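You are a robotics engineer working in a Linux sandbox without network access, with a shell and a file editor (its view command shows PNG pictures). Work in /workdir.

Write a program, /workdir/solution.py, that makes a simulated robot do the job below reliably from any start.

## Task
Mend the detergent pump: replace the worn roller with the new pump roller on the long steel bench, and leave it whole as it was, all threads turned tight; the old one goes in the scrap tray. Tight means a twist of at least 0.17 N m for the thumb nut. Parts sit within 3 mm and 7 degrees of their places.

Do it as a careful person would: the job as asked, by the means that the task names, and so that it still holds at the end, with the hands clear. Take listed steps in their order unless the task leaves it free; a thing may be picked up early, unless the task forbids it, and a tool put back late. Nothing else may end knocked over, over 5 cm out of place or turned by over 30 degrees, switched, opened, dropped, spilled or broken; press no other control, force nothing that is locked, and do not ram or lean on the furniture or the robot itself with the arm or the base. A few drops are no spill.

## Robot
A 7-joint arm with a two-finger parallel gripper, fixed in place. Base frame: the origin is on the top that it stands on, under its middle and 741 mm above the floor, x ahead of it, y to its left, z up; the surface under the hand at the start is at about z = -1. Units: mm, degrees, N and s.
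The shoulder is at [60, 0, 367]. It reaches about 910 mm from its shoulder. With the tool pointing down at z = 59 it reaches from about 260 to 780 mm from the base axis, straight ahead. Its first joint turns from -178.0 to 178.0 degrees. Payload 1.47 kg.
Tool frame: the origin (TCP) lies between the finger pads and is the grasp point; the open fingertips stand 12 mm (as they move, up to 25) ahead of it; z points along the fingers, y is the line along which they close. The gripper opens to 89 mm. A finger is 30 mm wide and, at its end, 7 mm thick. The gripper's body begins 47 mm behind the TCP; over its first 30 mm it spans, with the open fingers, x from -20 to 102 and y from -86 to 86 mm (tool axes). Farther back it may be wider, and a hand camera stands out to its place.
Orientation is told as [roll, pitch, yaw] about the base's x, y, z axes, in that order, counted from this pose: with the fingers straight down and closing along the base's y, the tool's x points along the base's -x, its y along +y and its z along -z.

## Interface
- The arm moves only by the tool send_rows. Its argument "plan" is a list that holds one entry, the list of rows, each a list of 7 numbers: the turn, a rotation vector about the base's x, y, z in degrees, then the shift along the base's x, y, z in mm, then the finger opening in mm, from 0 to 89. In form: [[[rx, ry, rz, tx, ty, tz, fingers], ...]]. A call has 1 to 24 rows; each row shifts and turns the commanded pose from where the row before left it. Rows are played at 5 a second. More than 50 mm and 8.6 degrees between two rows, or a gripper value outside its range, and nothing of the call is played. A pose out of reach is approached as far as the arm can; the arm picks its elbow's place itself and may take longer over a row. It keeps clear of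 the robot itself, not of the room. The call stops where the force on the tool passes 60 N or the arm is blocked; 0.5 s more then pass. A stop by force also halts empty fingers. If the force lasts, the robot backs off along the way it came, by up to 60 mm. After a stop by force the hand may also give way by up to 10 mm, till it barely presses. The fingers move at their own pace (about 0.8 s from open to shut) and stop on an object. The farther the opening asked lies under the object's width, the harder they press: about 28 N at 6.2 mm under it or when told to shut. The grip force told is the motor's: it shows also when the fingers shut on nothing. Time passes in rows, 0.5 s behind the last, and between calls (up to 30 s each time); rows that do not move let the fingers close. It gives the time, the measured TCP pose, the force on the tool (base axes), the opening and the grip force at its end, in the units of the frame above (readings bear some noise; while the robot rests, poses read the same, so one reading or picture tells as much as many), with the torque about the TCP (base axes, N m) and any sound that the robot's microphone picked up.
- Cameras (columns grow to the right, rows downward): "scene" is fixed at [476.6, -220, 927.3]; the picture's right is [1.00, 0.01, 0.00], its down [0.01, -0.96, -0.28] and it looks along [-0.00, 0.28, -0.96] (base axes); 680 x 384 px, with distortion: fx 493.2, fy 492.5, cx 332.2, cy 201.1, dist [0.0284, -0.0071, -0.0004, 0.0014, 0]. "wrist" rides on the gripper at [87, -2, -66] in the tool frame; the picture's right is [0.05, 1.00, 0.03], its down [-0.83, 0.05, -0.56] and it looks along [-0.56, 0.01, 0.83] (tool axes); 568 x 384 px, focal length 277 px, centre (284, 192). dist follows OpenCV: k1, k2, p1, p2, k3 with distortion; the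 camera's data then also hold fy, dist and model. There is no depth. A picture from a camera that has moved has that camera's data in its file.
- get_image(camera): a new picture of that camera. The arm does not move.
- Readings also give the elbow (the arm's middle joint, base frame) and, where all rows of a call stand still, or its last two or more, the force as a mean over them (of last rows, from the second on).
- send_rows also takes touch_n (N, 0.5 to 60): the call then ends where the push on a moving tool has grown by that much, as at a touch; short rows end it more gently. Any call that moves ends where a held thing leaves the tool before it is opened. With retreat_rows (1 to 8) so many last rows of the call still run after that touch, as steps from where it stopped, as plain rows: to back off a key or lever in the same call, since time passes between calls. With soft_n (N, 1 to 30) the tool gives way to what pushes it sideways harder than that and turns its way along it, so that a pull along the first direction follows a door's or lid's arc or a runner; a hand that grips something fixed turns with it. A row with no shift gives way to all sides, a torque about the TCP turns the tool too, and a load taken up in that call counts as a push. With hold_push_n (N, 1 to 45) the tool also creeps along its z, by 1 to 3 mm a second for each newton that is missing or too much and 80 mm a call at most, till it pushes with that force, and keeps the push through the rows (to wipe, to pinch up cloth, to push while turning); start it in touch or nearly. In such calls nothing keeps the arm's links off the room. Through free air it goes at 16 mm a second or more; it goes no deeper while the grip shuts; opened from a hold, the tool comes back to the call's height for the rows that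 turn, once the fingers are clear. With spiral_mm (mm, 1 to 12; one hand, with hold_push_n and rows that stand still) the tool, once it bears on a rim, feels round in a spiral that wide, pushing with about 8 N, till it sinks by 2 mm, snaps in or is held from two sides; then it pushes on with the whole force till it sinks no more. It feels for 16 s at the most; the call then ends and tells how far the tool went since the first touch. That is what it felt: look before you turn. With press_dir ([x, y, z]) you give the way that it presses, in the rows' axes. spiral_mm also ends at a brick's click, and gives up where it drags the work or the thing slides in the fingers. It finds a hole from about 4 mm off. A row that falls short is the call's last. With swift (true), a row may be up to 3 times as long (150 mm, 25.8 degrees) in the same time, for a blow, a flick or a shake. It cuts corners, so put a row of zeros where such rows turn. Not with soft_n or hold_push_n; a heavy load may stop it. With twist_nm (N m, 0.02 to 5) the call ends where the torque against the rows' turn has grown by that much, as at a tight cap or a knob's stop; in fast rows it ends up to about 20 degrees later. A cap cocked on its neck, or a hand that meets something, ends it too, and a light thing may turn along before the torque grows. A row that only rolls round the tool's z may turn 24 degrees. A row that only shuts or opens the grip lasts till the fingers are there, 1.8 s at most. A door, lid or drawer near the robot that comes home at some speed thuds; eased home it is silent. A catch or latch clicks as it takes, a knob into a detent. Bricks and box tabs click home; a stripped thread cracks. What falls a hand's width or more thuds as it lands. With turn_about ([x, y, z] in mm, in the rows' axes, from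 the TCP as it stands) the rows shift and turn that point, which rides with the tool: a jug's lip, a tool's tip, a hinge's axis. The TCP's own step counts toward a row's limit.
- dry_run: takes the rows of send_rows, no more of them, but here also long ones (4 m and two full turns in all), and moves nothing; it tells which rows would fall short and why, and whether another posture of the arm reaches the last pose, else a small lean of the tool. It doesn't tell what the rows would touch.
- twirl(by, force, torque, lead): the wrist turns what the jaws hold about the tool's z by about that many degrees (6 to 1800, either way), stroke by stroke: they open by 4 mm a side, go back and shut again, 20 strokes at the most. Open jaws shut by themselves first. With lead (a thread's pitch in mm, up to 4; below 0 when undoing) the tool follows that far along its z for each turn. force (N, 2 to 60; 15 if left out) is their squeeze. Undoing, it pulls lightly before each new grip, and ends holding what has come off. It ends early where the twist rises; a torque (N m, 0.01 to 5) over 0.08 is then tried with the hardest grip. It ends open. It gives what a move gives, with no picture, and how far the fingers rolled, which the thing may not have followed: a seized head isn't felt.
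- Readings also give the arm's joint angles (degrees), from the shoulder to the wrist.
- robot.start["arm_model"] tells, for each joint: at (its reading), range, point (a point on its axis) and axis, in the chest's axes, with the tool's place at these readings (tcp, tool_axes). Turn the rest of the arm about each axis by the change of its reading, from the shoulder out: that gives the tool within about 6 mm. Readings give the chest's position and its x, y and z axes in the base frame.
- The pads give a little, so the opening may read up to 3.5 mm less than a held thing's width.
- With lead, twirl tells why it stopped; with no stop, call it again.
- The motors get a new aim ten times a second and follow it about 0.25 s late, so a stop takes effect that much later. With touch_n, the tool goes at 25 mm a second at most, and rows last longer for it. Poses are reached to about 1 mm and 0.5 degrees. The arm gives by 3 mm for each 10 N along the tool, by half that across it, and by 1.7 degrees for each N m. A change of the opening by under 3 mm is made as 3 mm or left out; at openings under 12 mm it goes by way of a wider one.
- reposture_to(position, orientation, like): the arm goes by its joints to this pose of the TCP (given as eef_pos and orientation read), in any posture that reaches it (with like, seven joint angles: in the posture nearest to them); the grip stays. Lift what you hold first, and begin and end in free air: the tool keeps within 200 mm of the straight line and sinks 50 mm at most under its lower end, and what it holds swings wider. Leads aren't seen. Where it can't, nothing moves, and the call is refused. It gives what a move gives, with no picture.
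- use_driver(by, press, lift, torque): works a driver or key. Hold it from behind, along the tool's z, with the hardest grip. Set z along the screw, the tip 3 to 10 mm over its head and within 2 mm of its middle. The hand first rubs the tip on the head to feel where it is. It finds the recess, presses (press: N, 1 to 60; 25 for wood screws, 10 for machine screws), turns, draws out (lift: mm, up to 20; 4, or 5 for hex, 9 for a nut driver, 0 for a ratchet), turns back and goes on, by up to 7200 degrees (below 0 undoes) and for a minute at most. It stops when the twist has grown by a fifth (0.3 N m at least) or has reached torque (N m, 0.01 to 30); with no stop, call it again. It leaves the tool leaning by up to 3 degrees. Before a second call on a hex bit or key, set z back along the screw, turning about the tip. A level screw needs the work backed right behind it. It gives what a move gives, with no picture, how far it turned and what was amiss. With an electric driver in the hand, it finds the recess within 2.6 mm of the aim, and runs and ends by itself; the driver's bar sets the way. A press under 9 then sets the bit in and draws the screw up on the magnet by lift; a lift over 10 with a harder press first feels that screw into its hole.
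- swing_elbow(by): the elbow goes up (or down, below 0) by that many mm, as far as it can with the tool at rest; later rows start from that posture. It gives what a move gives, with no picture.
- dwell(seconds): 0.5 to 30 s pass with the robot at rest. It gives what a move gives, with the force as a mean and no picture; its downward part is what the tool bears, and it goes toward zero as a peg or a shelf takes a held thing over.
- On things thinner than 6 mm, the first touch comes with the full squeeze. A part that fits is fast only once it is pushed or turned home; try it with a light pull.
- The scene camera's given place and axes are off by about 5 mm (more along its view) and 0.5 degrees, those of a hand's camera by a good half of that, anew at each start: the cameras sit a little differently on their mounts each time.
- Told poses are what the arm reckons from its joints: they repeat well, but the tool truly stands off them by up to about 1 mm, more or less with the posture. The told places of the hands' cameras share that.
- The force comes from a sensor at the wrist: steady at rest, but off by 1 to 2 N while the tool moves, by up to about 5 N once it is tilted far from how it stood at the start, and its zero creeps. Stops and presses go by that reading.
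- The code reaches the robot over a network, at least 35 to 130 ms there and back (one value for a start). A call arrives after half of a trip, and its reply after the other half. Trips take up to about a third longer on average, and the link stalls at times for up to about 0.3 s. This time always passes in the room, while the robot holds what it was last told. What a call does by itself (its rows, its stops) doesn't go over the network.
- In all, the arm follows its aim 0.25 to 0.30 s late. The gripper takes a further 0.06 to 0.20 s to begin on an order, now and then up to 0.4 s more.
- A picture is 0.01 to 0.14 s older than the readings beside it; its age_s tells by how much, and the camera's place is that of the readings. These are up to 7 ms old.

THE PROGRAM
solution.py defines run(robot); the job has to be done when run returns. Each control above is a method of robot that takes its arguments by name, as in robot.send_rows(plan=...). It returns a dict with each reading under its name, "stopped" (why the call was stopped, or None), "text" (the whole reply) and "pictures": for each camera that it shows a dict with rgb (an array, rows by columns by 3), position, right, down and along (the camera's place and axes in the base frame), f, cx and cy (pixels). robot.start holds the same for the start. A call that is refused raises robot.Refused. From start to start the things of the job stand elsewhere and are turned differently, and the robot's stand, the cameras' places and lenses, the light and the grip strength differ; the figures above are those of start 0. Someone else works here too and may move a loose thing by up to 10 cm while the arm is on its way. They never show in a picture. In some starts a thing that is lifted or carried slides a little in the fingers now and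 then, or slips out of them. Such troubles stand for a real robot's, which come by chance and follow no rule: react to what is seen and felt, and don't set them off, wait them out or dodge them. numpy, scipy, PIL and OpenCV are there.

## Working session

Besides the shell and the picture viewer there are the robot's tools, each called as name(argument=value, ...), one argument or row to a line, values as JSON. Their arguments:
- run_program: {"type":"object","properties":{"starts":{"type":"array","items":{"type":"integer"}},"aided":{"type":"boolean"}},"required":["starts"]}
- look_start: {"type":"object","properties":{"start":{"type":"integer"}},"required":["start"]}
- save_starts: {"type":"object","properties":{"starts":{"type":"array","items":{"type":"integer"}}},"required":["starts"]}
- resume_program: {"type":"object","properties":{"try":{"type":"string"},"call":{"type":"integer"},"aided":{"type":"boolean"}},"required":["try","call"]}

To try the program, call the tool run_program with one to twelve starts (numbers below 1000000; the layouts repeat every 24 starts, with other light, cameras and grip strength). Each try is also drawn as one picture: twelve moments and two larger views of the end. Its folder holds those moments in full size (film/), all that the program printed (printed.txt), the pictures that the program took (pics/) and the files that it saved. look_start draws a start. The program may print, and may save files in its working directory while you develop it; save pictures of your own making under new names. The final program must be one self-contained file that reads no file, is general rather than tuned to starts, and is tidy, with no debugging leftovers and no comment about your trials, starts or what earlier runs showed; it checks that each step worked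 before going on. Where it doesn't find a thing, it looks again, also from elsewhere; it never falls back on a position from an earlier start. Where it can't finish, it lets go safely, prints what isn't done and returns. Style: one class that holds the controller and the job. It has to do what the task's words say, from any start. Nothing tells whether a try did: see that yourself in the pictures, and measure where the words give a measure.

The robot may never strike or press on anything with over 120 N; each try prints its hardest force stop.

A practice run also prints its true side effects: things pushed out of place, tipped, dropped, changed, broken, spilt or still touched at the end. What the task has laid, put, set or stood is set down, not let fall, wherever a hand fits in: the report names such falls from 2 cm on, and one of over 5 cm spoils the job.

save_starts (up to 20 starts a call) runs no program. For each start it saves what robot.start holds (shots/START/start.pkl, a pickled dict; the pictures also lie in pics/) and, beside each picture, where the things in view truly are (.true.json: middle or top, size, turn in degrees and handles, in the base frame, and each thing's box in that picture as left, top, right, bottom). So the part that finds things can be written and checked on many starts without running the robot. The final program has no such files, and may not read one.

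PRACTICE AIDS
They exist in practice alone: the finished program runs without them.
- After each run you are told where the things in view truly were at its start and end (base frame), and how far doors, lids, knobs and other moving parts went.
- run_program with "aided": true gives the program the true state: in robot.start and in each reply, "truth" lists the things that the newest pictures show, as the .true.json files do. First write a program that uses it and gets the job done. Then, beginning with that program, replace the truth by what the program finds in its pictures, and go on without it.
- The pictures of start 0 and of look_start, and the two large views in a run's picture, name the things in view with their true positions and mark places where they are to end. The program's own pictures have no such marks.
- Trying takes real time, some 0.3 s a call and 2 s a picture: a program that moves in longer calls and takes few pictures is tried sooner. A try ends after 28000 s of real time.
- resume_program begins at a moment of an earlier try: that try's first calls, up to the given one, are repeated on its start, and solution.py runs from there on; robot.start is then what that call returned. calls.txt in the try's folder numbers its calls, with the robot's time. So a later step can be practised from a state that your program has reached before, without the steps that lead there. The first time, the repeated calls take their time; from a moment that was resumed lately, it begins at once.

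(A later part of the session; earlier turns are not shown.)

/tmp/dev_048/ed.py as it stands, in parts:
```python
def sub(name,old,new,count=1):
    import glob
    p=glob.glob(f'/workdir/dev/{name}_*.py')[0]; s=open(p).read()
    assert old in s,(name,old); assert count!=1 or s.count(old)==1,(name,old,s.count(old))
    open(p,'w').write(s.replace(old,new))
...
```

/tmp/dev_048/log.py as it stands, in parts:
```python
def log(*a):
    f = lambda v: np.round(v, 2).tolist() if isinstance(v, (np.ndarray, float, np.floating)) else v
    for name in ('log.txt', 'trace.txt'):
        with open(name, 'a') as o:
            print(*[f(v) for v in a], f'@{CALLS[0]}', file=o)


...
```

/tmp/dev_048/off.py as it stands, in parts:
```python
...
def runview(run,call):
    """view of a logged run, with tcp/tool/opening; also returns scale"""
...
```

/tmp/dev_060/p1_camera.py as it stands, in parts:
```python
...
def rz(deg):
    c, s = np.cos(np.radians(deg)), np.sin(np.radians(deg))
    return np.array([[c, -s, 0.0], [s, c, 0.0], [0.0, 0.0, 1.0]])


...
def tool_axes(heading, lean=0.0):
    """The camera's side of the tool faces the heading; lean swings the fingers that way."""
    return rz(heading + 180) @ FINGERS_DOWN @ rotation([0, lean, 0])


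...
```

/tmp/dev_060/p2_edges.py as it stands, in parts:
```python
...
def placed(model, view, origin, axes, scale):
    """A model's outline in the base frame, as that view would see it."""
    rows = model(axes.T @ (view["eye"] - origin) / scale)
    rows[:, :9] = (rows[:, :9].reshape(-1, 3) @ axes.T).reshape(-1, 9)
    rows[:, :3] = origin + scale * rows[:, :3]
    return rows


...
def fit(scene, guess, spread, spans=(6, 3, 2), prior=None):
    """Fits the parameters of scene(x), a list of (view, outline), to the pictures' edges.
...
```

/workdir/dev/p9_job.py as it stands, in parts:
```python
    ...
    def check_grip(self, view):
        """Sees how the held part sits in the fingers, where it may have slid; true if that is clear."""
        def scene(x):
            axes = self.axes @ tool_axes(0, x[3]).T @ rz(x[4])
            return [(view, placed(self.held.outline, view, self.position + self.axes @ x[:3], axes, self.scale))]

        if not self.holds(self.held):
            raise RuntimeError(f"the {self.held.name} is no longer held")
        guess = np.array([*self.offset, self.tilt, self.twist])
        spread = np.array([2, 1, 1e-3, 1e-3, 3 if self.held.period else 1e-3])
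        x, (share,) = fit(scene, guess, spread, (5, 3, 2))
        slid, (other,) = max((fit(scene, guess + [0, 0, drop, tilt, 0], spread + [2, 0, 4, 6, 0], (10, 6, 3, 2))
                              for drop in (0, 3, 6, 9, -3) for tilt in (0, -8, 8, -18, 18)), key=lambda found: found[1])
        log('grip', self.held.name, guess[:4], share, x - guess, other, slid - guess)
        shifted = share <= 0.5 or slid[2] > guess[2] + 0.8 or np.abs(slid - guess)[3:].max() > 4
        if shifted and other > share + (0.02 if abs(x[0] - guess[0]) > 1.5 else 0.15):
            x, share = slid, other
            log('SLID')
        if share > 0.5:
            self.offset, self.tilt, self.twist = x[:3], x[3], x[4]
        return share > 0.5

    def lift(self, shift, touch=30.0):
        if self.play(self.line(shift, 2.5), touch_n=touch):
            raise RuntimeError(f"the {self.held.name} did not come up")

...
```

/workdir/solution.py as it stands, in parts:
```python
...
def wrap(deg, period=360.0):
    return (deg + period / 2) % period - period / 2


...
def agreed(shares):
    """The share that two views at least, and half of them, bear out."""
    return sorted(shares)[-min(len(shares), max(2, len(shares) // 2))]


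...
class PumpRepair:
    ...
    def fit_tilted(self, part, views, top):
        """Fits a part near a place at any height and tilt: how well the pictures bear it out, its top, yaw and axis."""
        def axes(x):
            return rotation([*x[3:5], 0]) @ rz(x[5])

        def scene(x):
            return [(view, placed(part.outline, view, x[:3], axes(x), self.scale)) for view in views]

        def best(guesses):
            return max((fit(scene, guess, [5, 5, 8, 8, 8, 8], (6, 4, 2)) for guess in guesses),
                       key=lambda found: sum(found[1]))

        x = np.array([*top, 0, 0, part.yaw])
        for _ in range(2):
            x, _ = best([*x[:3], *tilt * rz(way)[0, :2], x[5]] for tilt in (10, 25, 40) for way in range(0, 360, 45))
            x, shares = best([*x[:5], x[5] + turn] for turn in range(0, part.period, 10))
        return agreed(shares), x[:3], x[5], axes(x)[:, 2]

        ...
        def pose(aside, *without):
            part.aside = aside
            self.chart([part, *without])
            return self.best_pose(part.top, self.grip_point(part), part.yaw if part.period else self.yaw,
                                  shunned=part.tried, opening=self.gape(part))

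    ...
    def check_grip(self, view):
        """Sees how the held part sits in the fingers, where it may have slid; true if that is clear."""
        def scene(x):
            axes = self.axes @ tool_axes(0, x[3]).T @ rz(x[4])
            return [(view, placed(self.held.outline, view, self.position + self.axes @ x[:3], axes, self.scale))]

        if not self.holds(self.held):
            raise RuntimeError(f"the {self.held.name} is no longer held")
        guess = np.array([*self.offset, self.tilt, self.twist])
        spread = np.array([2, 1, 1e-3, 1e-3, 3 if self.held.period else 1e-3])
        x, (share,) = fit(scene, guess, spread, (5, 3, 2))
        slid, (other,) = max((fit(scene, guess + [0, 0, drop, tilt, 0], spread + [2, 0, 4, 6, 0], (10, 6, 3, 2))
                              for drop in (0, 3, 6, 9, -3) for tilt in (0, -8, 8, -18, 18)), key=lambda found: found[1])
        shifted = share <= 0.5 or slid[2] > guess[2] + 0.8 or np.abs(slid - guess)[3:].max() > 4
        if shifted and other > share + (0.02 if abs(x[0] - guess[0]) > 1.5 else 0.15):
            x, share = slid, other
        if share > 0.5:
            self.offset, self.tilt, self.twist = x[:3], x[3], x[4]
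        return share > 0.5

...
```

```bash
cd /workdir && cp /tmp/solution_060.py solution.py; for s in 144010 144005; do echo == $s; sed -n '/TEST misaim new/,/top cover/p' runs/062_start$s/log.txt | grep -v "^pump\|^see \|^grip" | cut -c1-170; done
```

```text
== 144010
TEST misaim new roller @235
  true hold pump roller [-0.36, 0.16, 24.1] tilt 0 lean 0 turn [38] @239
  true hold pump roller [-39.92, 0.08, 54.2] tilt 0 lean 0 turn [0] @246
seat new roller [-1.14, -1.47, 30.15] @246
  true hold pump roller [-0.91, -0.03, 24.8] tilt 0 lean 0 turn [43] @251
seat new roller [-0.06, 0.41, -0.05] @257
seat new roller [-0.06, 0.41, -0.05] @257
in place new roller 0.83 [-0.24, 0.35, 0.0] -212.2 @263
pose room 24.36 [-123.3, 85.26, 17.09] 9.95 0 @263
pose room 24.36 [-123.3, 85.26, 17.09] 9.95 0 @263
over retainer 0.87 [-0.15, 0.43, 0.0] 0.62 @267
  true hold roller retainer [-0.2, -5.86, 23.19] tilt 0 lean 0 turn [1] @274
  true hold roller retainer [-0.28, -6.65, 23.11] tilt 0 lean 0 turn [1] @279
TEST misplaced @286
in place retainer 0.38 [-0.32, 0.65, -0.0] -2.04 @290
MISHAP misplace test: not in place [216.1, 480.5, 132.0] 26.4 @290
truth [] @294
in place retainer 0.38 [-0.17, 0.53, -0.0] -1.67 @298
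tilted retainer [202.49, 508.03, 66.74] 0.37 [201.85, 507.47, 65.59] 67.63 [-0.05, -0.2, 0.98] @308
tilted retainer [202.49, 468.03, 74.74] 0.39 [203.97, 466.56, 65.78] 195.7 [-0.14, -0.19, 0.97] @308
tilted retainer [262.49, 624.03, 2.74] 0.19 [259.65, 626.37, 12.28] 143.79 [0.56, -0.25, 0.79] @308
tilted retainer [214.49, 488.03, 82.74] 0.98 [215.04, 487.76, 80.07] 273.55 [0.01, -0.01, 1.0] @308
pose room 20.3 [4.66, 5.2, 114.32] -50.35 -0.57 @308
pose room 24.45 [4.66, 5.2, 114.32] -50.35 -0.57 @308
pose room 13.21 [4.66, 5.2, 114.32] -50.35 -0.57 @308
pose room 22.89 [4.66, 5.2, 114.32] -40.35 -0.45 @308
pose room 23.89 [4.66, 5.2, 114.32] -40.35 -0.45 @308
pose room 15.43 [4.66, 5.2, 114.32] -40.35 -0.45 @308
pose room 25.54 [4.66, 5.2, 114.32] -30.35 -0.31 @308
pose room 23.89 [4.66, 5.2, 114.32] -30.35 -0.31 @308
pose room 16.19 [4.66, 5.2, 114.32] -30.35 -0.31 @308
pose room 28.25 [4.66, 5.2, 114.32] -20.35 -0.16 @308
pose room 28.12 [4.66, 5.2, 114.32] -20.35 -0.16 @308
pose room 17.63 [4.66, 5.2, 114.32] -20.35 -0.16 @308
pose room 31.0 [4.66, 5.2, 114.32] -10.35 -0.01 @308
pose room 30.18 [4.66, 5.2, 114.32] -10.35 -0.01 @308
pose room 22.89 [4.66, 5.2, 114.32] -10.35 -0.01 @308
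pose room 29.59 [4.66, 5.2, 114.32] -0.35 0.14 @308
pose room 32.36 [4.66, 5.2, 114.32] -0.35 0.14 @308
pose room 21.55 [4.66, 5.2, 114.32] -0.35 0.14 @308
pose room 25.54 [4.66, 5.2, 114.32] 9.65 0.29 @308
pose room 29.95 [4.66, 5.2, 114.32] 9.65 0.29 @308
pose room 18.83 [4.66, 5.2, 114.32] 9.65 0.29 @308
pose room 22.89 [4.66, 5.2, 114.32] 19.65 0.43 @308
pose room 28.25 [4.66, 5.2, 114.32] 19.65 0.43 @308
pose room 16.19 [4.66, 5.2, 114.32] 19.65 0.43 @308
pose room 22.0 [4.66, 5.2, 114.32] 29.65 0.56 @308
pose room 25.54 [4.66, 5.2, 114.32] 29.65 0.56 @308
pose room 13.21 [4.66, 5.2, 114.32] 29.65 0.56 @308
pose room 19.66 [4.66, 5.2, 114.32] 39.65 0.67 @308
pose room 24.45 [4.66, 5.2, 114.32] 39.65 0.67 @308
pose room 13.21 [4.66, 5.2, 114.32] 39.65 0.67 @308
pose room 19.66 [4.66, 5.2, 114.32] 49.65 0.76 @308
pose room 23.89 [4.66, 5.2, 114.32] 49.65 0.76 @308
pose room 15.43 [4.66, 5.2, 114.32] 49.65 0.76 @308
pose room 17.46 [4.66, 5.2, 114.32] 59.65 0.82 @308
pose room 22.0 [4.66, 5.2, 114.32] 59.65 0.82 @308
pose room 16.19 [4.66, 5.2, 114.32] 59.65 0.82 @308
pose room 19.66 [4.66, 5.2, 114.32] 69.65 0.86 @308
pose room 21.7 [4.66, 5.2, 114.32] 69.65 0.86 @308
pose room 17.63 [4.66, 5.2, 114.32] 69.65 0.86 @308
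pose room 20.3 [4.66, 5.2, 114.32] 79.65 0.88 @308
pose room 19.66 [4.66, 5.2, 114.32] 79.65 0.88 @308
pose room 19.66 [4.66, 5.2, 114.32] 79.65 0.88 @308
pose room 19.66 [4.66, 5.2, 114.32] 89.65 0.87 @308
pose room 21.55 [4.66, 5.2, 114.32] 89.65 0.87 @308
pose room 21.7 [4.66, 5.2, 114.32] 89.65 0.87 @308
pose room 17.46 [4.66, 5.2, 114.32] 99.65 0.83 @308
pose room 18.83 [4.66, 5.2, 114.32] 99.65 0.83 @308
pose room 22.0 [4.66, 5.2, 114.32] 99.65 0.83 @308
pose room 19.66 [4.66, 5.2, 114.32] 109.65 0.77 @308
pose room 17.81 [4.66, 5.2, 114.32] 109.65 0.77 @308
pose room 24.45 [4.66, 5.2, 114.32] 109.65 0.77 @308
pose room 19.66 [4.66, 5.2, 114.32] 119.65 0.68 @308
pose room 13.21 [4.66, 5.2, 114.32] 119.65 0.68 @308
pose room 22.89 [4.66, 5.2, 114.32] 119.65 0.68 @308
pose room 20.3 [4.66, 5.2, 114.32] 129.65 0.57 @308
pose room 13.21 [4.66, 5.2, 114.32] 129.65 0.57 @308
pose room 24.45 [4.66, 5.2, 114.32] 129.65 0.57 @308
pose room 22.89 [4.66, 5.2, 114.32] 139.65 0.45 @308
pose room 15.43 [4.66, 5.2, 114.32] 139.65 0.45 @308
pose room 23.89 [4.66, 5.2, 114.32] 139.65 0.45 @308
pose room 25.54 [4.66, 5.2, 114.32] 149.65 0.31 @308
pose room 16.19 [4.66, 5.2, 114.32] 149.65 0.31 @308
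pose room 23.89 [4.66, 5.2, 114.32] 149.65 0.31 @308
pose room 28.25 [4.66, 5.2, 114.32] 159.65 0.16 @308
pose room 17.63 [4.66, 5.2, 114.32] 159.65 0.16 @308
pose room 28.12 [4.66, 5.2, 114.32] 159.65 0.16 @308
pose room 17.46 [4.66, 5.2, 114.32] -120.35 -0.82 @308
pose room 16.19 [4.66, 5.2, 114.32] -120.35 -0.82 @308
pose room 22.0 [4.66, 5.2, 114.32] -120.35 -0.82 @308
pose room 19.66 [4.66, 5.2, 114.32] -110.35 -0.86 @308
pose room 17.63 [4.66, 5.2, 114.32] -110.35 -0.86 @308
pose room 21.7 [4.66, 5.2, 114.32] -110.35 -0.86 @308
pose room 20.3 [4.66, 5.2, 114.32] -100.35 -0.88 @308
pose room 19.66 [4.66, 5.2, 114.32] -100.35 -0.88 @308
pose room 19.66 [4.66, 5.2, 114.32] -100.35 -0.88 @308
pose room 19.66 [4.66, 5.2, 114.32] -90.35 -0.87 @308
pose room 21.7 [4.66, 5.2, 114.32] -90.35 -0.87 @308
pose room 21.55 [4.66, 5.2, 114.32] -90.35 -0.87 @308
pose room 17.46 [4.66, 5.2, 114.32] -80.35 -0.83 @308
pose room 22.0 [4.66, 5.2, 114.32] -80.35 -0.83 @308
pose room 18.83 [4.66, 5.2, 114.32] -80.35 -0.83 @308
pose room 19.66 [4.66, 5.2, 114.32] -70.35 -0.77 @308
pose room 24.45 [4.66, 5.2, 114.32] -70.35 -0.77 @308
pose room 17.81 [4.66, 5.2, 114.32] -70.35 -0.77 @308
pose room 19.66 [4.66, 5.2, 114.32] -60.35 -0.68 @308
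pose room 22.89 [4.66, 5.2, 114.32] -60.35 -0.68 @308
pose room 13.21 [4.66, 5.2, 114.32] -60.35 -0.68 @308
level 57.63 0.88 0 [-0.02, -0.0, 1.0] @308
  true hold roller retainer [6.2, 0.94, 24.89] tilt 0 lean 1 turn [-97] @316
pose room 26.84 [-118.64, 67.92, 17.02] 166.55 -0.03 @317
  true hold roller retainer [6.08, 0.77, 24.81] tilt 1 lean 0 turn [-97] @323
seat retainer [-0.13, -0.16, 1.3] @323
pose room 30.57 [-118.84, 67.92, 18.32] 160.38 0 @325
pose room 30.57 [-118.84, 67.92, 18.32] 160.38 0 @325
over retainer 0.83 [-0.01, 0.01, -0.0] -0.98 @329
  true hold roller retainer [5.74, -0.01, 24.51] tilt 0 lean 0 turn [-91] @336
TEST misaim retainer @337
pose room 29.02 [-111.42, 84.29, 17.02] 150.62 -0.03 @337
  true hold roller retainer [5.76, 0.09, 24.5] tilt 0 lean 0 turn [-91] @343
seat retainer [0.33, -0.1, 1.3] @343
pose room 31.12 [-111.29, 83.98, 18.32] 147.81 0 @345
pose room 31.12 [-111.29, 83.98, 18.32] 147.81 0 @345
over retainer 0.78 [-0.38, -0.07, -0.0] -7.93 @349
  true hold roller retainer [5.36, -0.38, 24.11] tilt 0 lean 0 turn [-88] @356
  true hold roller retainer [4.99, -0.74, 24.61] tilt 0 lean 0 turn [-84] @361
  true hold roller retainer [5.62, -0.31, 24.71] tilt 0 lean 0 turn [-84] @368
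SLID @368
seat retainer [-0.02, 0.27, 7.8] @368
pose room 26.84 [-118.65, 67.9, 17.02] 153.07 0.51 @369
seat retainer [0.19, -0.02, 0.47] @375
pose room 30.57 [-118.54, 67.74, 17.49] 159.99 0 @377
pose room 30.57 [-118.54, 67.74, 17.49] 159.99 0 @377
over retainer 0.86 [0.44, 0.11, -0.0] -0.56 @381
  true hold roller retainer [5.71, -0.18, 23.82] tilt 0 lean 0 turn [-90] @388
  true hold roller retainer [4.78, 0.19, 23.89] tilt 0 lean 0 turn [-90] @393
seat retainer [-0.01, 0.47, 0.4] @398
seat retainer [-0.01, 0.47, 0.4] @398
in place retainer 0.83 [-0.04, -0.01, 0.0] 119.84 @404
top retainer -0.33 @407
pose room 35.0 [26.68, -155.7, 69.96] -10.3 0 @408
pose room 35.0 [26.68, -155.7, 69.96] -10.3 0 @408
over cover 0.8 [-0.46, 0.03, -0.0] 0.03 @412
  true hold pump cover [0.54, -0.25, 46.5] tilt 0 lean 0 turn [0] @419
TEST misaim cover @420
  true hold pump cover [0.34, 0.39, 47.4] tilt 0 lean 0 turn [0] @424
  true hold pump cover [0.43, -0.0, 47.5] tilt 0 lean 0 turn [0] @431
seat cover [0.15, 0.29, 12.4] @431
  true hold pump cover [-0.27, 0.03, 47.1] tilt 0 lean 0 turn [0] @436
  true hold pump cover [-0.19, 0.24, 47.7] tilt 0 lean 0 turn [0] @443
seat cover [-0.54, 0.68, 12.6] @443
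  true hold pump cover [-0.11, 0.45, 47.7] tilt 0 lean 0 turn [0] @446
seat cover [-0.94, -0.18, 12.6] @446
  true hold pump cover [2.45, -0.11, 46.77] tilt 5 lean 1 turn [0] @449
SLID @449
seat cover [-6.23, -1.9, 6.13] @449
MISHAP misplace the cover did not go into its place [210.0, 479.1, 122.7] 19.7 @449
truth [('pump cover', (213.0, 481.0, 112.0), 5), ('pump cover', (213.0, 481.0, 112.0), 6)] @453
pose room 33.38 [14.3, -154.67, 69.93] -26.5 -3.91 @453
seat cover [0.56, 0.68, -0.27] @458
pose room 35.0 [15.18, -154.67, 69.66] -20.02 0 @460
pose room 35.0 [15.18, -154.67, 69.66] -20.02 0 @460
over cover 0.81 [0.25, -0.14, 0.0] -6.58 @464
  true hold pump cover [0.09, 0.66, 46.1] tilt 0 lean 0 turn [-6] @471
  true hold pump cover [-0.06, -0.31, 46.9] tilt 0 lean 0 turn [-6] @476
seat cover [0.43, -0.32, -0.5] @481
seat cover [0.43, -0.32, -0.5] @481
seat cover [0.43, -0.32, -0.5] @481
in place cover 0.8 [-0.02, -0.03, -0.0] -0.09 @487
top cover 0.1 @490
== 144005
TEST misaim new roller @239
  true hold pump roller [-0.34, 0.42, 24.0] tilt 0 lean 0 turn [88] @243
  true hold pump roller [-19.4, 35.63, 53.77] tilt 0 lean 0 turn [1] @250
seat new roller [-0.76, 1.21, 29.47] @250
  true hold pump roller [-0.04, -0.22, 24.3] tilt 0 lean 0 turn [86] @255
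seat new roller [0.41, 0.03, -0.03] @261
seat new roller [0.41, 0.03, -0.03] @261
in place new roller 0.87 [-0.02, -0.15, -0.0] -338.34 @267
pose room 22.59 [69.55, -161.93, 16.33] 70.0 0 @267
pose room 22.59 [69.55, -161.93, 16.33] 70.0 0 @267
over retainer 0.82 [-0.36, -0.32, 0.0] -0.21 @271
  true hold roller retainer [4.58, -5.76, 23.6] tilt 0 lean 0 turn [-29] @278
  true hold roller retainer [4.01, -5.25, 23.87] tilt 0 lean 0 turn [-29] @283
TEST misplaced @290
MISHAP misplace the pump could not be made out [315.1, -559.9, 335.0] 26.7 @307
truth [] @310
in place retainer 0.32 [0.92, -0.92, -0.0] 6.87 @314
tilted retainer [299.96, -567.85, 76.06] 0.43 [297.39, -566.23, 68.41] 496.47 [-0.29, -0.02, 0.96] @324
tilted retainer [323.96, -599.85, 76.06] 0.38 [322.81, -598.56, 67.43] 350.78 [-0.11, 0.1, 0.99] @324
tilted retainer [319.96, -575.85, 84.06] 0.93 [319.53, -574.71, 81.77] 307.48 [-0.0, 0.03, 1.0] @324
pose room 16.0 [7.24, 1.26, 114.72] 73.61 0.09 @324
pose room 17.63 [7.24, 1.26, 114.72] 73.61 0.09 @324
pose room 16.0 [7.24, 1.26, 114.72] 73.61 0.09 @324
pose room 19.0 [7.24, 1.26, 114.72] 83.61 -0.2 @324
pose room 16.74 [7.24, 1.26, 114.72] 83.61 -0.2 @324
pose room 16.74 [7.24, 1.26, 114.72] 83.61 -0.2 @324
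pose room 18.83 [7.24, 1.26, 114.72] 93.61 -0.48 @324
pose room 19.17 [7.24, 1.26, 114.72] 93.61 -0.48 @324
pose room 19.17 [7.24, 1.26, 114.72] 93.61 -0.48 @324
pose room 17.63 [7.24, 1.26, 114.72] 103.61 -0.75 @324
pose room 15.43 [7.24, 1.26, 114.72] 103.61 -0.75 @324
pose room 19.0 [7.24, 1.26, 114.72] 103.61 -0.75 @324
pose room 16.19 [7.24, 1.26, 114.72] 113.61 -0.99 @324
pose room 13.63 [7.24, 1.26, 114.72] 113.61 -0.99 @324
pose room 19.0 [7.24, 1.26, 114.72] 113.61 -0.99 @324
pose room 16.0 [7.24, 1.26, 114.72] 123.61 -1.21 @324
pose room 10.97 [7.24, 1.26, 114.72] 123.61 -1.21 @324
pose room 22.0 [7.24, 1.26, 114.72] 123.61 -1.21 @324
pose room 19.0 [7.24, 1.26, 114.72] 133.61 -1.38 @324
pose room 10.25 [7.24, 1.26, 114.72] 133.61 -1.38 @324
pose room 25.0 [7.24, 1.26, 114.72] 133.61 -1.38 @324
pose room 18.83 [7.24, 1.26, 114.72] -146.39 -1.12 @324
pose room 10.97 [7.24, 1.26, 114.72] -146.39 -1.12 @324
pose room 24.45 [7.24, 1.26, 114.72] -146.39 -1.12 @324
pose room 17.63 [7.24, 1.26, 114.72] -136.39 -0.9 @324
pose room 10.25 [7.24, 1.26, 114.72] -136.39 -0.9 @324
pose room 24.45 [7.24, 1.26, 114.72] -136.39 -0.9 @324
pose room 16.74 [7.24, 1.26, 114.72] -126.39 -0.64 @324
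pose room 13.0 [7.24, 1.26, 114.72] -126.39 -0.64 @324
pose room 22.89 [7.24, 1.26, 114.72] -126.39 -0.64 @324
pose room 16.19 [7.24, 1.26, 114.72] -116.39 -0.37 @324
pose room 13.0 [7.24, 1.26, 114.72] -116.39 -0.37 @324
pose room 18.83 [7.24, 1.26, 114.72] -116.39 -0.37 @324
pose room 16.0 [7.24, 1.26, 114.72] -106.39 -0.09 @324
pose room 16.0 [7.24, 1.26, 114.72] -106.39 -0.09 @324
pose room 17.63 [7.24, 1.26, 114.72] -106.39 -0.09 @324
pose room 19.0 [7.24, 1.26, 114.72] -96.39 0.2 @324
pose room 16.74 [7.24, 1.26, 114.72] -96.39 0.2 @324
pose room 16.74 [7.24, 1.26, 114.72] -96.39 0.2 @324
pose room 18.83 [7.24, 1.26, 114.72] -86.39 0.48 @324
pose room 19.17 [7.24, 1.26, 114.72] -86.39 0.48 @324
pose room 19.17 [7.24, 1.26, 114.72] -86.39 0.48 @324
pose room 17.63 [7.24, 1.26, 114.72] -76.39 0.75 @324
pose room 19.0 [7.24, 1.26, 114.72] -76.39 0.75 @324
pose room 15.43 [7.24, 1.26, 114.72] -76.39 0.75 @324
pose room 16.19 [7.24, 1.26, 114.72] -66.39 0.99 @324
pose room 19.0 [7.24, 1.26, 114.72] -66.39 0.99 @324
pose room 13.63 [7.24, 1.26, 114.72] -66.39 0.99 @324
pose room 16.0 [7.24, 1.26, 114.72] -56.39 1.21 @324
pose room 22.0 [7.24, 1.26, 114.72] -56.39 1.21 @324
pose room 10.97 [7.24, 1.26, 114.72] -56.39 1.21 @324
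pose room 19.0 [7.24, 1.26, 114.72] -46.39 1.38 @324
pose room 25.0 [7.24, 1.26, 114.72] -46.39 1.38 @324
pose room 10.25 [7.24, 1.26, 114.72] -46.39 1.38 @324
pose room 19.0 [7.24, 1.26, 114.72] -36.39 1.52 @324
pose room 28.0 [7.24, 1.26, 114.72] -36.39 1.52 @324
pose room 13.0 [7.24, 1.26, 114.72] -36.39 1.52 @324
pose room 22.0 [7.24, 1.26, 114.72] -26.39 1.6 @324
pose room 28.12 [7.24, 1.26, 114.72] -26.39 1.6 @324
pose room 13.0 [7.24, 1.26, 114.72] -26.39 1.6 @324
pose room 25.0 [7.24, 1.26, 114.72] -16.39 1.64 @324
pose room 31.0 [7.24, 1.26, 114.72] -16.39 1.64 @324
pose room 16.0 [7.24, 1.26, 114.72] -16.39 1.64 @324
pose room 28.0 [7.24, 1.26, 114.72] -6.39 1.63 @324
pose room 34.0 [7.24, 1.26, 114.72] -6.39 1.63 @324
pose room 19.0 [7.24, 1.26, 114.72] -6.39 1.63 @324
pose room 26.21 [7.24, 1.26, 114.72] 3.61 1.57 @324
pose room 35.0 [7.24, 1.26, 114.72] 3.61 1.57 @324
pose room 19.66 [7.24, 1.26, 114.72] 3.61 1.57 @324
pose room 24.45 [7.24, 1.26, 114.72] 13.61 1.47 @324
pose room 31.12 [7.24, 1.26, 114.72] 13.61 1.47 @324
pose room 15.43 [7.24, 1.26, 114.72] 13.61 1.47 @324
pose room 20.3 [7.24, 1.26, 114.72] 23.61 1.31 @324
pose room 28.62 [7.24, 1.26, 114.72] 23.61 1.31 @324
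pose room 13.63 [7.24, 1.26, 114.72] 23.61 1.31 @324
pose room 18.83 [7.24, 1.26, 114.72] 33.61 1.12 @324
pose room 24.45 [7.24, 1.26, 114.72] 33.61 1.12 @324
pose room 10.97 [7.24, 1.26, 114.72] 33.61 1.12 @324
pose room 17.63 [7.24, 1.26, 114.72] 43.61 0.9 @324
pose room 24.45 [7.24, 1.26, 114.72] 43.61 0.9 @324
pose room 10.25 [7.24, 1.26, 114.72] 43.61 0.9 @324
pose room 16.74 [7.24, 1.26, 114.72] 53.61 0.64 @324
pose room 22.89 [7.24, 1.26, 114.72] 53.61 0.64 @324
pose room 13.0 [7.24, 1.26, 114.72] 53.61 0.64 @324
pose room 16.19 [7.24, 1.26, 114.72] 63.61 0.37 @324
pose room 18.83 [7.24, 1.26, 114.72] 63.61 0.37 @324
pose room 13.0 [7.24, 1.26, 114.72] 63.61 0.37 @324
level 335.7 1.64 0 [-0.03, -0.0, 1.0] @324
  true hold roller retainer [-3.34, -5.06, 24.73] tilt 0 lean 2 turn [37] @332
pose room 17.09 [69.08, -162.07, 17.05] -106.98 0.02 @333
  true hold roller retainer [-2.95, -5.17, 24.59] tilt 0 lean 0 turn [37] @339
seat retainer [-0.09, -0.9, 1.48] @339
pose room 19.66 [69.92, -162.41, 18.52] -100.63 0 @341
pose room 19.66 [69.92, -162.41, 18.52] -100.63 0 @341
over retainer 0.58 [-0.15, 0.72, -0.0] -0.38 @345
  true hold roller retainer [-3.44, -5.52, 24.48] tilt 0 lean 0 turn [30] @352
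SLID @352
TEST misaim retainer @353
  true hold roller retainer [-4.24, -5.19, 24.64] tilt 1 lean 0 turn [30] @357
  true hold roller retainer [-3.84, -5.48, 25.13] tilt 1 lean 0 turn [30] @364
SLID @364
seat retainer [0.37, -0.9, 7.63] @364
  true hold roller retainer [-4.35, -5.61, 24.75] tilt 1 lean 1 turn [30] @369
seat retainer [-0.07, -0.34, 0.4] @374
seat retainer [-0.07, -0.34, 0.4] @374
in place retainer 0.79 [0.1, 0.13, 0.0] 360.15 @380
top retainer -0.89 @383
pose room 35.0 [-101.54, -119.99, 70.15] -0.17 0 @384
pose room 35.0 [-101.54, -119.99, 70.15] -0.17 0 @384
over cover 0.83 [0.04, -0.02, -0.0] 0.44 @389
  true hold pump cover [-0.41, -0.37, 47.6] tilt 0 lean 0 turn [-39] @396
TEST misaim cover @397
  true hold pump cover [-0.33, -0.11, 47.2] tilt 0 lean 0 turn [-40] @401
  true hold pump cover [-0.29, 0.08, 47.0] tilt 0 lean 0 turn [-39] @408
seat cover [0.27, 0.21, 12.8] @408
  true hold pump cover [-0.83, -0.16, 47.1] tilt 0 lean 0 turn [-39] @413
  true hold pump cover [-0.14, 0.02, 46.9] tilt 0 lean 0 turn [-39] @420
seat cover [-0.04, -0.35, 12.7] @420
  true hold pump cover [-0.42, -0.13, 46.8] tilt 0 lean 0 turn [-39] @423
seat cover [0.2, -0.63, 12.6] @423
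seat cover [0.51, 0.58, 0.1] @424
in place cover 0.78 [0.08, 0.04, 0.0] 347.88 @430
MISHAP misplace the cover is not in its place [316.4, -567.6, 142.7] 30.9 @430
truth [] @434
in place cover 0.8 [0.21, 0.6, 0.0] 347.66 @438
tilted cover [456.3, -419.33, 112.06] 0.48 [460.76, -416.38, 109.64] 755.98 [0.34, 0.29, 0.89] @448
tilted cover [464.3, -547.33, 88.06] 0.38 [461.24, -546.75, 85.12] 861.95 [-0.12, -0.03, 0.99] @448
tilted cover [468.3, -475.33, 100.06] 0.36 [466.12, -478.42, 109.35] 742.87 [-0.29, 0.41, 0.86] @448
tilted cover [316.3, -567.33, 96.06] 0.8 [315.85, -566.88, 105.79] 814.03 [-0.01, -0.01, 1.0] @448
pose room 35.0 [-0.64, 0.01, 138.73] 73.55 0.76 @448
pose room 35.0 [-0.64, 0.01, 138.73] 73.55 0.76 @448
pose room 35.0 [-0.64, 0.01, 138.73] 73.55 0.76 @448
pose room 35.0 [-0.64, 0.01, 138.73] 83.55 0.89 @448
pose room 35.0 [-0.64, 0.01, 138.73] 83.55 0.89 @448
pose room 35.0 [-0.64, 0.01, 138.73] 83.55 0.89 @448
pose room 35.0 [-0.64, 0.01, 138.73] 93.55 0.99 @448
pose room 35.0 [-0.64, 0.01, 138.73] 93.55 0.99 @448
pose room 35.0 [-0.64, 0.01, 138.73] 93.55 0.99 @448
pose room 35.0 [-0.64, 0.01, 138.73] 103.55 1.06 @448
pose room 35.0 [-0.64, 0.01, 138.73] 103.55 1.06 @448
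pose room 35.0 [-0.64, 0.01, 138.73] 103.55 1.06 @448
pose room 35.0 [-0.64, 0.01, 138.73] 113.55 1.1 @448
pose room 35.0 [-0.64, 0.01, 138.73] 113.55 1.1 @448
pose room 35.0 [-0.64, 0.01, 138.73] 113.55 1.1 @448
pose room 35.0 [-0.64, 0.01, 138.73] 123.55 1.1 @448
pose room 35.0 [-0.64, 0.01, 138.73] 123.55 1.1 @448
pose room 35.0 [-0.64, 0.01, 138.73] 123.55 1.1 @448
pose room 35.0 [-0.64, 0.01, 138.73] 133.55 1.07 @448
pose room 35.0 [-0.64, 0.01, 138.73] 133.55 1.07 @448
pose room 35.0 [-0.64, 0.01, 138.73] 133.55 1.07 @448
pose room 35.0 [-0.64, 0.01, 138.73] -146.45 -0.07 @448
pose room 35.0 [-0.64, 0.01, 138.73] -146.45 -0.07 @448
pose room 35.0 [-0.64, 0.01, 138.73] -146.45 -0.07 @448
pose room 35.0 [-0.64, 0.01, 138.73] -136.45 -0.26 @448
pose room 35.0 [-0.64, 0.01, 138.73] -136.45 -0.26 @448
pose room 35.0 [-0.64, 0.01, 138.73] -136.45 -0.26 @448
pose room 35.0 [-0.64, 0.01, 138.73] -126.45 -0.44 @448
pose room 35.0 [-0.64, 0.01, 138.73] -126.45 -0.44 @448
pose room 35.0 [-0.64, 0.01, 138.73] -126.45 -0.44 @448
pose room 35.0 [-0.64, 0.01, 138.73] -116.45 -0.61 @448
pose room 35.0 [-0.64, 0.01, 138.73] -116.45 -0.61 @448
pose room 35.0 [-0.64, 0.01, 138.73] -116.45 -0.61 @448
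pose room 35.0 [-0.64, 0.01, 138.73] -106.45 -0.76 @448
pose room 35.0 [-0.64, 0.01, 138.73] -106.45 -0.76 @448
pose room 35.0 [-0.64, 0.01, 138.73] -106.45 -0.76 @448
pose room 35.0 [-0.64, 0.01, 138.73] -96.45 -0.89 @448
pose room 35.0 [-0.64, 0.01, 138.73] -96.45 -0.89 @448
pose room 35.0 [-0.64, 0.01, 138.73] -96.45 -0.89 @448
pose room 35.0 [-0.64, 0.01, 138.73] -86.45 -0.99 @448
pose room 35.0 [-0.64, 0.01, 138.73] -86.45 -0.99 @448
pose room 35.0 [-0.64, 0.01, 138.73] -86.45 -0.99 @448
pose room 35.0 [-0.64, 0.01, 138.73] -76.45 -1.06 @448
pose room 35.0 [-0.64, 0.01, 138.73] -76.45 -1.06 @448
pose room 35.0 [-0.64, 0.01, 138.73] -76.45 -1.06 @448
pose room 35.0 [-0.64, 0.01, 138.73] -66.45 -1.1 @448
pose room 35.0 [-0.64, 0.01, 138.73] -66.45 -1.1 @448
pose room 35.0 [-0.64, 0.01, 138.73] -66.45 -1.1 @448
pose room 35.0 [-0.64, 0.01, 138.73] -56.45 -1.1 @448
pose room 35.0 [-0.64, 0.01, 138.73] -56.45 -1.1 @448
pose room 35.0 [-0.64, 0.01, 138.73] -56.45 -1.1 @448
pose room 35.0 [-0.64, 0.01, 138.73] -46.45 -1.07 @448
pose room 35.0 [-0.64, 0.01, 138.73] -46.45 -1.07 @448
pose room 35.0 [-0.64, 0.01, 138.73] -46.45 -1.07 @448
pose room 35.0 [-0.64, 0.01, 138.73] -36.45 -1.01 @448
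pose room 35.0 [-0.64, 0.01, 138.73] -36.45 -1.01 @448
pose room 35.0 [-0.64, 0.01, 138.73] -36.45 -1.01 @448
pose room 35.0 [-0.64, 0.01, 138.73] -26.45 -0.92 @448
pose room 35.0 [-0.64, 0.01, 138.73] -26.45 -0.92 @448
pose room 35.0 [-0.64, 0.01, 138.73] -26.45 -0.92 @448
pose room 35.0 [-0.64, 0.01, 138.73] -16.45 -0.8 @448
pose room 35.0 [-0.64, 0.01, 138.73] -16.45 -0.8 @448
pose room 35.0 [-0.64, 0.01, 138.73] -16.45 -0.8 @448
pose room 35.0 [-0.64, 0.01, 138.73] -6.45 -0.66 @448
pose room 35.0 [-0.64, 0.01, 138.73] -6.45 -0.66 @448
pose room 35.0 [-0.64, 0.01, 138.73] -6.45 -0.66 @448
pose room 35.0 [-0.64, 0.01, 138.73] 3.55 -0.49 @448
pose room 35.0 [-0.64, 0.01, 138.73] 3.55 -0.49 @448
pose room 35.0 [-0.64, 0.01, 138.73] 3.55 -0.49 @448
pose room 35.0 [-0.64, 0.01, 138.73] 13.55 -0.31 @448
pose room 35.0 [-0.64, 0.01, 138.73] 13.55 -0.31 @448
pose room 35.0 [-0.64, 0.01, 138.73] 13.55 -0.31 @448
pose room 35.0 [-0.64, 0.01, 138.73] 23.55 -0.13 @448
pose room 35.0 [-0.64, 0.01, 138.73] 23.55 -0.13 @448
pose room 35.0 [-0.64, 0.01, 138.73] 23.55 -0.13 @448
pose room 35.0 [-0.64, 0.01, 138.73] 33.55 0.07 @448
pose room 35.0 [-0.64, 0.01, 138.73] 33.55 0.07 @448
pose room 35.0 [-0.64, 0.01, 138.73] 33.55 0.07 @448
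pose room 35.0 [-0.64, 0.01, 138.73] 43.55 0.26 @448
pose room 35.0 [-0.64, 0.01, 138.73] 43.55 0.26 @448
pose room 35.0 [-0.64, 0.01, 138.73] 43.55 0.26 @448
pose room 35.0 [-0.64, 0.01, 138.73] 53.55 0.44 @448
pose room 35.0 [-0.64, 0.01, 138.73] 53.55 0.44 @448
pose room 35.0 [-0.64, 0.01, 138.73] 53.55 0.44 @448
pose room 35.0 [-0.64, 0.01, 138.73] 63.55 0.61 @448
pose room 35.0 [-0.64, 0.01, 138.73] 63.55 0.61 @448
pose room 35.0 [-0.64, 0.01, 138.73] 63.55 0.61 @448
level 115.71 1.1 0 [-0.02, 0.0, 1.0] @448
  true hold pump cover [-0.83, 0.15, 47.79] tilt 0 lean 1 turn [-136] @456
pose room 35.0 [70.66, -212.71, 70.05] -53.62 -0.01 @457
seat cover [0.74, -0.24, 0.69] @462
pose room 35.0 [71.1, -212.07, 70.73] -10.03 0 @464
pose room 35.0 [71.1, -212.07, 70.73] -10.03 0 @464
over cover 0.84 [-0.2, -0.77, -0.0] 0.44 @468
  true hold pump cover [-0.4, 0.08, 48.6] tilt 0 lean 0 turn [-179] @475
  true hold pump cover [-0.47, 0.09, 48.1] tilt 0 lean 0 turn [-179] @480
seat cover [0.23, -0.67, 0.59] @485
seat cover [0.23, -0.67, 0.59] @485
seat cover [0.23, -0.67, 0.59] @485
in place cover 0.78 [0.01, 0.09, -0.0] 720.04 @491
top cover -0.0 @494
```

```bash
cd /workdir && sed -n 60,181p dev/p8_room.py; sed -n '/def plan_level/,/def set_level/p' dev/p9_job.py
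```

```text
    def room_at(self, points):
        """How far each point is, sideways, from whatever reaches up to it."""
        level = np.clip((points[..., 2] - self.origin[2] - 4 - LEVELS[0]) // 10, 0, len(LEVELS) - 1).astype(int)
        cell = np.clip(np.round((points[..., :2] - self.grid[0, 0, :2]) / CELL), 0, len(self.grid) - 1).astype(int)
        return self.room[level, cell[..., 1], cell[..., 0]]

    def note_block(self):
        """Maps the tall things near the wrist as larger than they looked, so that the next way keeps off them."""
        self.aim, self.aim_axes = self.position, self.axes
        if self.room is not None:
            near = self.cells_near(wrist_places(self.aim, self.heading, self.lean), 150)
            self.relief[near & (self.room_at(self.grid + 150 * UP) < 15)] = LEVELS[-2]
            self.chart()

    def clearance(self, places, heading, lean=0.0, load=None, opening=None):
        """The room left round the hand, the wrist and a carried part, for each place of the TCP.

        Spare room at the wrist counts for more, as its discs already hold a margin.
        """
        places, axes = np.atleast_2d(places), tool_axes(heading, lean)
        discs = hand_discs(opening or max(self.jaws, self.reading["opening"]))
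        sag = np.interp(lean, (LEAN_BACK, min(LEANS), max(LEANS), LEAN_OUT), (0.4, 0.0, 0.0, 0.6))
        discs[:, :3] = discs[:, :3] @ axes.T - sag * np.outer(discs[:, 3], UP)
        load = self.held if load is None else load
        if load:
            yaw = heading + (self.twist if load is self.held else 0)
            foot = axes @ self.grip_point(load) - load.height * self.scale * UP
            discs = np.vstack([discs, [(*(foot + rz(yaw) @ [x, y, 0]), r) for x, y, r in load.discs]])
        hand = self.room_at(places[:, None] + discs[:, :3]) - discs[:, 3]
        wrist = self.room_at(wrist_discs(places, heading, lean)) - WRIST_RADIUS
        return np.hstack([hand, np.maximum(wrist, 3 * wrist)]).min(1)

    def best_pose(self, tops, point, liked, costs=0.0, shunned=(), leans=LEANS, turns=range(-180, 180, 10),
                  least=-np.inf, **hand):
        """The roomiest way to bring a point of the tool to one of these places: room, place, heading, lean.

        The tool leans no more than it has to for its reach, or to get by something.
        """
        tops, poses = np.atleast_2d(tops), []
        easy = np.array([self.easy_heading(top) for top in tops])
        for heading in liked + np.array(turns):
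            enough = np.full(len(tops), 35.0)
            for lean in leans:
                places = tops - tool_axes(heading, lean) @ point
                room = np.minimum(self.clearance(places, heading, lean, **hand), enough)
                usable = (np.abs(wrap(heading - easy)) < WRIST_RANGE) & reaches(places, heading, lean) & (room > least)
                if usable.any():
                    merit = np.minimum(room, 12) + 0.3 * room - costs - 1e3 * ~usable
                    merit -= 0.03 * abs(wrap(heading - liked)) + 0.25 * abs(lean)
                    merit -= sum(12 for other in shunned if abs(wrap(heading - other, 180)) < 25)
                    best = merit.argmax()
                    poses.append((merit[best], room[best], tops[best], heading, lean))
                    enough[usable] = 2.0
        if not poses:
            raise RuntimeError("the hand cannot get to a place")
        _, *pose = max(poses, key=lambda pose: pose[0])
        log('pose room', pose[0], rz(-self.yaw) @ (pose[1] - self.origin), wrap(pose[2] - self.yaw), pose[3])
        return pose

    def free_arc(self, place):
        """The widest range of headings through which the hand can turn there."""
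        headings = self.easy_heading(place) + np.arange(-129, 130, 6)
        room = np.array([self.clearance(place + 35 * UP, heading)[0] for heading in headings])
        runs = ndimage.label(room >= min(12, np.percentile(room, 50)))[0]
        arc = headings[runs == np.bincount(runs)[1:].argmax() + 1]
        log('arc', arc[-1] - arc[0], room.min())
        return arc[0], arc[-1]

    def travel(self, place, heading, lean=0.0):
        """Goes to a pose by the lowest way that is clear: up, across and down, by feel where it is tight."""
        place = np.array(place, float)
        if abs(self.reading["joint angles"][2]) > 50 and abs(self.lean) < 5:
            self.fly(self.aim, self.heading)
        turn, tip, stages = self.turn_to(place, heading), lean - self.lean, np.linspace(0, 1, 25)
        for height in np.arange(max(self.aim[2], place[2]), HIGH + 80, 8.0):
            way = [np.append(self.aim[:2] + t * (place - self.aim)[:2], height) for t in stages]
            if height > HIGH or all(self.clearance(point, self.heading + t * turn, self.lean + t * tip) > 8
                                    for point, t in zip(way, stages)):
                break
        self.rise(height)
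        self.go(way[-1] if reaches(way[-1], heading, lean, 10) else within_reach(way[-1]), heading, lean)
        if np.linalg.norm(place - self.aim) < 1:
            return
        if self.clearance(place, heading, lean)[0] > 3:
            self.go(place)
        elif self.play(self.line(place - self.aim, 5.0), touch_n=8.0):
            raise RuntimeError("something is in the way")

    def free_spots(self, part):
        """Places on the bench for a part's top, and their costs: near the pump and away from other parts is best."""
        self.chart([part])
        tops = ground_grid(self.origin, 240, 8.0, self.origin[2] + part.height * self.scale).reshape(-1, 3)
        tops = tops[[apart(top, self.origin) < 240 and apart(within_reach(top), top) < 0.1 for top in tops]]
        costs = 0.1 * np.linalg.norm((tops - self.origin)[:, :2], axis=1)
        for other in self.parts:
            if other.where == "bench":
                gap = np.linalg.norm((tops - other.top)[:, :2], axis=1) - max(*part.discs[:, 2], *other.discs[:, 2])
                costs += 0.3 * np.maximum(60 - gap, 0)
        return tops, costs

    def reserve(self, part):
        """Picks a free spot of the bench where a part can wait, and tells the room there."""
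        tops, costs = self.free_spots(part)
        tilt, twist = (self.tilt, self.twist) if part is self.held else (0.0, 0.0)
        room, top, heading, _ = self.best_pose(tops, self.grip_point(part), self.yaw - twist * bool(part.period), costs,
                                               leans=[tilt], load=part, opening=self.gape(part))
        part.spot = top, heading + twist
        return room

    def clear_spots(self):
        for part in self.parts:
            part.spot = None
        self.chart()

    def share_bench(self):
        """Reserves spots for all that comes off the pump: small parts first, unless that leaves too little room."""
        parts = [part for part in (*self.nuts, self.retainer, self.cover) if part.where == "pump"]
        for order in (parts, parts[::-1]):
            self.clear_spots()
            if min(self.reserve(part) for part in order) > 8:
                break
        self.chart()
    def plan_level(self, part):
        """An untried heading at which the tool can lean along a tilted part's axis, with most room above it."""
        poses = []
        for heading, aside in product(range(0, 360, 10), ASIDES[:3]):
            part.aside = aside
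            ahead, across, up = part.axis @ rz(heading)
            if abs(across) < 0.35 and all(abs(wrap(heading - other, 180)) > 15 for other in part.tried):
                with suppress(RuntimeError):
                    room, _, _, lean = self.best_pose(part.top + 25 * UP, self.grip_point(part), heading,
                                                      leans=[bearing([up, -ahead])], turns=[0], least=-15)
                    merit = min(room, 20) - 25 * abs(across) - 5 * ahead - 0.3 * abs(part.aside)
                    poses.append((merit, part.aside, heading, lean))
        if not poses:
            raise RuntimeError(f"the hand cannot get to the tilted {part.name}")
        _, part.aside, *grasp = max(poses)
        return grasp

    def set_level(self, part):
```

```bash
cd /workdir && cat > dev/t_tw.py <<'E'
exec(open('/workdir/dev/off.py').read())
from multiprocessing import Pool
def one(a):
    run,call,name,g,turn=a
    try: v=runview(run,call)
    except Exception as e: return None
    outline={'cover':cover_outline,'retainer':retainer_outline}[name]
    def scene(x):
        axes=v['tool']@tool_axes(0,x[3]).T@rz(x[4])
        return [(v,placed(outline,v,v['tcp']+v['tool']@x[:3],axes,v['scale']))]
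    out=[]
    for d in (0,-12,-8,-4,4,8,12):
        x,(s,)=fit(scene,np.array([*g,turn+d]),np.array([2,1,1e-3,1e-3,3]),(5,3,2))
        out.append(f'{s:.2f}/{x[4]-turn:+.0f}')
    return f'{run[4:]} {call} {name} {turn} '+' '.join(out)
jobs=[]
for run in ('061_start144010','062_start144010','062_start144003','062_start144005','062_start144018'):
    L=open(f'/workdir/runs/{run}/log.txt').read().split('\n'); true={}
    k=0
    for l in L:
        m=re.match(r'  true hold (pump cover).* turn \[(-?\d+)\] @(\d+)',l)
        if m: true[int(m[3])]=int(m[2])
        m=re.match(r'grip (cover) (\[[^\]]*\]).*@(\d+)',l)
        if m and int(m[3]) in true and k<7: k+=1; jobs.append((run,int(m[3]),m[1],ast.literal_eval(m[2]),true[int(m[3])]))
with Pool(4) as p:
    for r in p.map(one,jobs): print(r)
E
python3 dev/t_tw.py
```

```text
start144010 169 cover -1 0.76/+0 0.54/-12 0.59/-8 0.54/-3 0.53/+4 0.56/+8 0.53/+13
start144010 297 cover 1 0.87/-1 0.48/-12 0.61/-8 0.82/-1 0.57/+5 0.52/+8 0.59/+12
start144010 302 cover 0 0.83/-0 0.60/-12 0.66/-8 0.64/-3 0.58/+4 0.57/+7 0.55/+13
start144010 309 cover 3 0.27/-0 0.25/-13 0.26/-9 0.25/-4 0.26/+4 0.23/+9 0.23/+13
start144010 312 cover 3 0.78/+0 0.51/-13 0.59/-7 0.51/-4 0.55/+4 0.60/+7 0.58/+12
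start144010 165 cover 0 0.78/-0 0.55/-13 0.57/-8 0.52/-4 0.56/+4 0.55/+8 0.55/+12
start144010 419 cover 0 0.87/-0 0.56/-13 0.56/-7 0.49/-3 0.52/+3 0.61/+7 0.59/+13
start144010 424 cover 0 0.82/+0 0.64/-12 0.61/-7 0.61/-4 0.58/+4 0.58/+8 0.53/+13
start144010 431 cover 0 0.80/-0 0.56/-11 0.55/-7 0.59/-3 0.56/+3 0.55/+8 0.50/+12
start144010 436 cover 0 0.81/+0 0.61/-12 0.62/-8 0.59/-4 0.60/+3 0.64/+8 0.64/+12
start144010 443 cover 0 0.78/+0 0.59/-13 0.53/-7 0.53/-3 0.49/+4 0.56/+8 0.58/+13
start144010 446 cover 0 0.78/+0 0.59/-13 0.55/-7 0.48/-4 0.54/+4 0.55/+8 0.54/+12
start144003 157 cover 0 0.76/-0 0.64/-12 0.59/-8 0.58/-3 0.56/+4 0.62/+8 0.60/+12
start144003 375 cover 0 0.85/-0 0.56/-13 0.59/-7 0.54/-4 0.52/+4 0.61/+7 0.57/+13
start144003 380 cover 0 0.77/-0 0.62/-12 0.68/-8 0.64/-4 0.54/+3 0.56/+8 0.61/+13
start144003 387 cover 0 0.68/+0 0.66/-12 0.56/-8 0.56/-4 0.59/+4 0.68/+8 0.62/+12
start144003 392 cover 0 0.82/-0 0.68/-11 0.68/-7 0.64/-4 0.62/+4 0.63/+8 0.67/+12
start144003 399 cover -1 0.68/+1 0.70/-13 0.60/-8 0.62/-4 0.65/+3 0.65/+8 0.62/+12
start144003 402 cover -1 0.73/+1 0.67/-13 0.55/-8 0.58/-4 0.59/+4 0.65/+8 0.57/+12
start144005 168 cover 0 0.72/-0 0.56/-13 0.63/-7 0.61/-4 0.55/+4 0.59/+8 0.61/+12
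start144005 396 cover -39 0.81/-0 0.49/-12 0.53/-7 0.57/-5 0.71/+2 0.64/+8 0.58/+12
start144005 401 cover -40 0.76/+1 0.43/-13 0.51/-6 0.50/-3 0.64/+3 0.56/+8 0.51/+11
start144005 408 cover -39 0.73/-1 0.50/-11 0.53/-7 0.51/-5 0.55/+4 0.63/+8 0.60/+12
start144005 413 cover -39 0.77/-0 0.43/-12 0.53/-7 0.53/-4 0.57/+4 0.62/+9 0.60/+13
start144005 420 cover -39 0.77/-0 0.46/-14 0.51/-7 0.53/-5 0.60/+3 0.58/+8 0.59/+12
start144005 423 cover -39 0.80/-0 0.48/-14 0.53/-7 0.51/-5 0.62/+2 0.58/+8 0.58/+12
start144018 169 cover 0 0.71/+0 0.57/-13 0.63/-7 0.55/-4 0.57/+4 0.60/+8 0.58/+12
start144018 386 cover 0 0.84/+0 0.53/-13 0.56/-7 0.48/-3 0.54/+2 0.59/+7 0.55/+12
start144018 391 cover 0 0.73/+0 0.66/-13 0.54/-8 0.54/-4 0.58/+3 0.67/+7 0.60/+12
start144018 398 cover 0 0.71/+0 0.59/-13 0.63/-7 0.53/-4 0.58/+5 0.62/+7 0.56/+12
start144018 403 cover 3 0.40/-0 0.34/-13 0.33/-7 0.36/-4 0.32/+4 0.29/+7 0.29/+12
```

```bash
cd /workdir && python3 - <<'E'
exec(open('/workdir/dev/ed.py').read())
sub('p9','''        return agreed(shares), x[:3], x[5], axes(x)[:, 2]''','''        return agreed(shares), x[:3], part.yaw + wrap(x[5] - part.yaw, part.period), axes(x)[:, 2]''')
sub('p9','''where it may have slid; true if that is clear."""''','''where it may have slid or turned; true if that is clear."""''')
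sub('p9','''            log('SLID')
''','''            log('SLID')
        if self.held.period:
            turned, (other,) = max((fit(scene, x + [0, 0, 0, 0, turn], spread, (5, 3, 2))
                                    for turn in range(-15, 16, 3)), key=lambda found: found[1])
            log('turn', other - share, turned[4] - x[4], 'TURNED' * bool(other > share + 0.08))
            if other > share + 0.08:
                x, share = turned, other
''')
E
sed -i "s/^        log('pose room'.*$//" dev/p8_room.py && python3 - <<'E'
p='/workdir/dev/p8_room.py'; s=open(p).read()
s=s.replace("key=lambda pose: pose[0])\n\n        return pose","key=lambda pose: pose[0])\n        return pose"); open(p,'w').write(s)
E
diff dev/p8_room.py /tmp/dev_060/p8_room.py; sh dev/mk.sh && cat dev/test_mis.py >> solution.py && python3 -c "exec(open('solution.py').read())"
```

```text
115a116
>         log('pose room', pose[0], rz(-self.yaw) @ (pose[1] - self.origin), wrap(pose[2] - self.yaw), pose[3])
```

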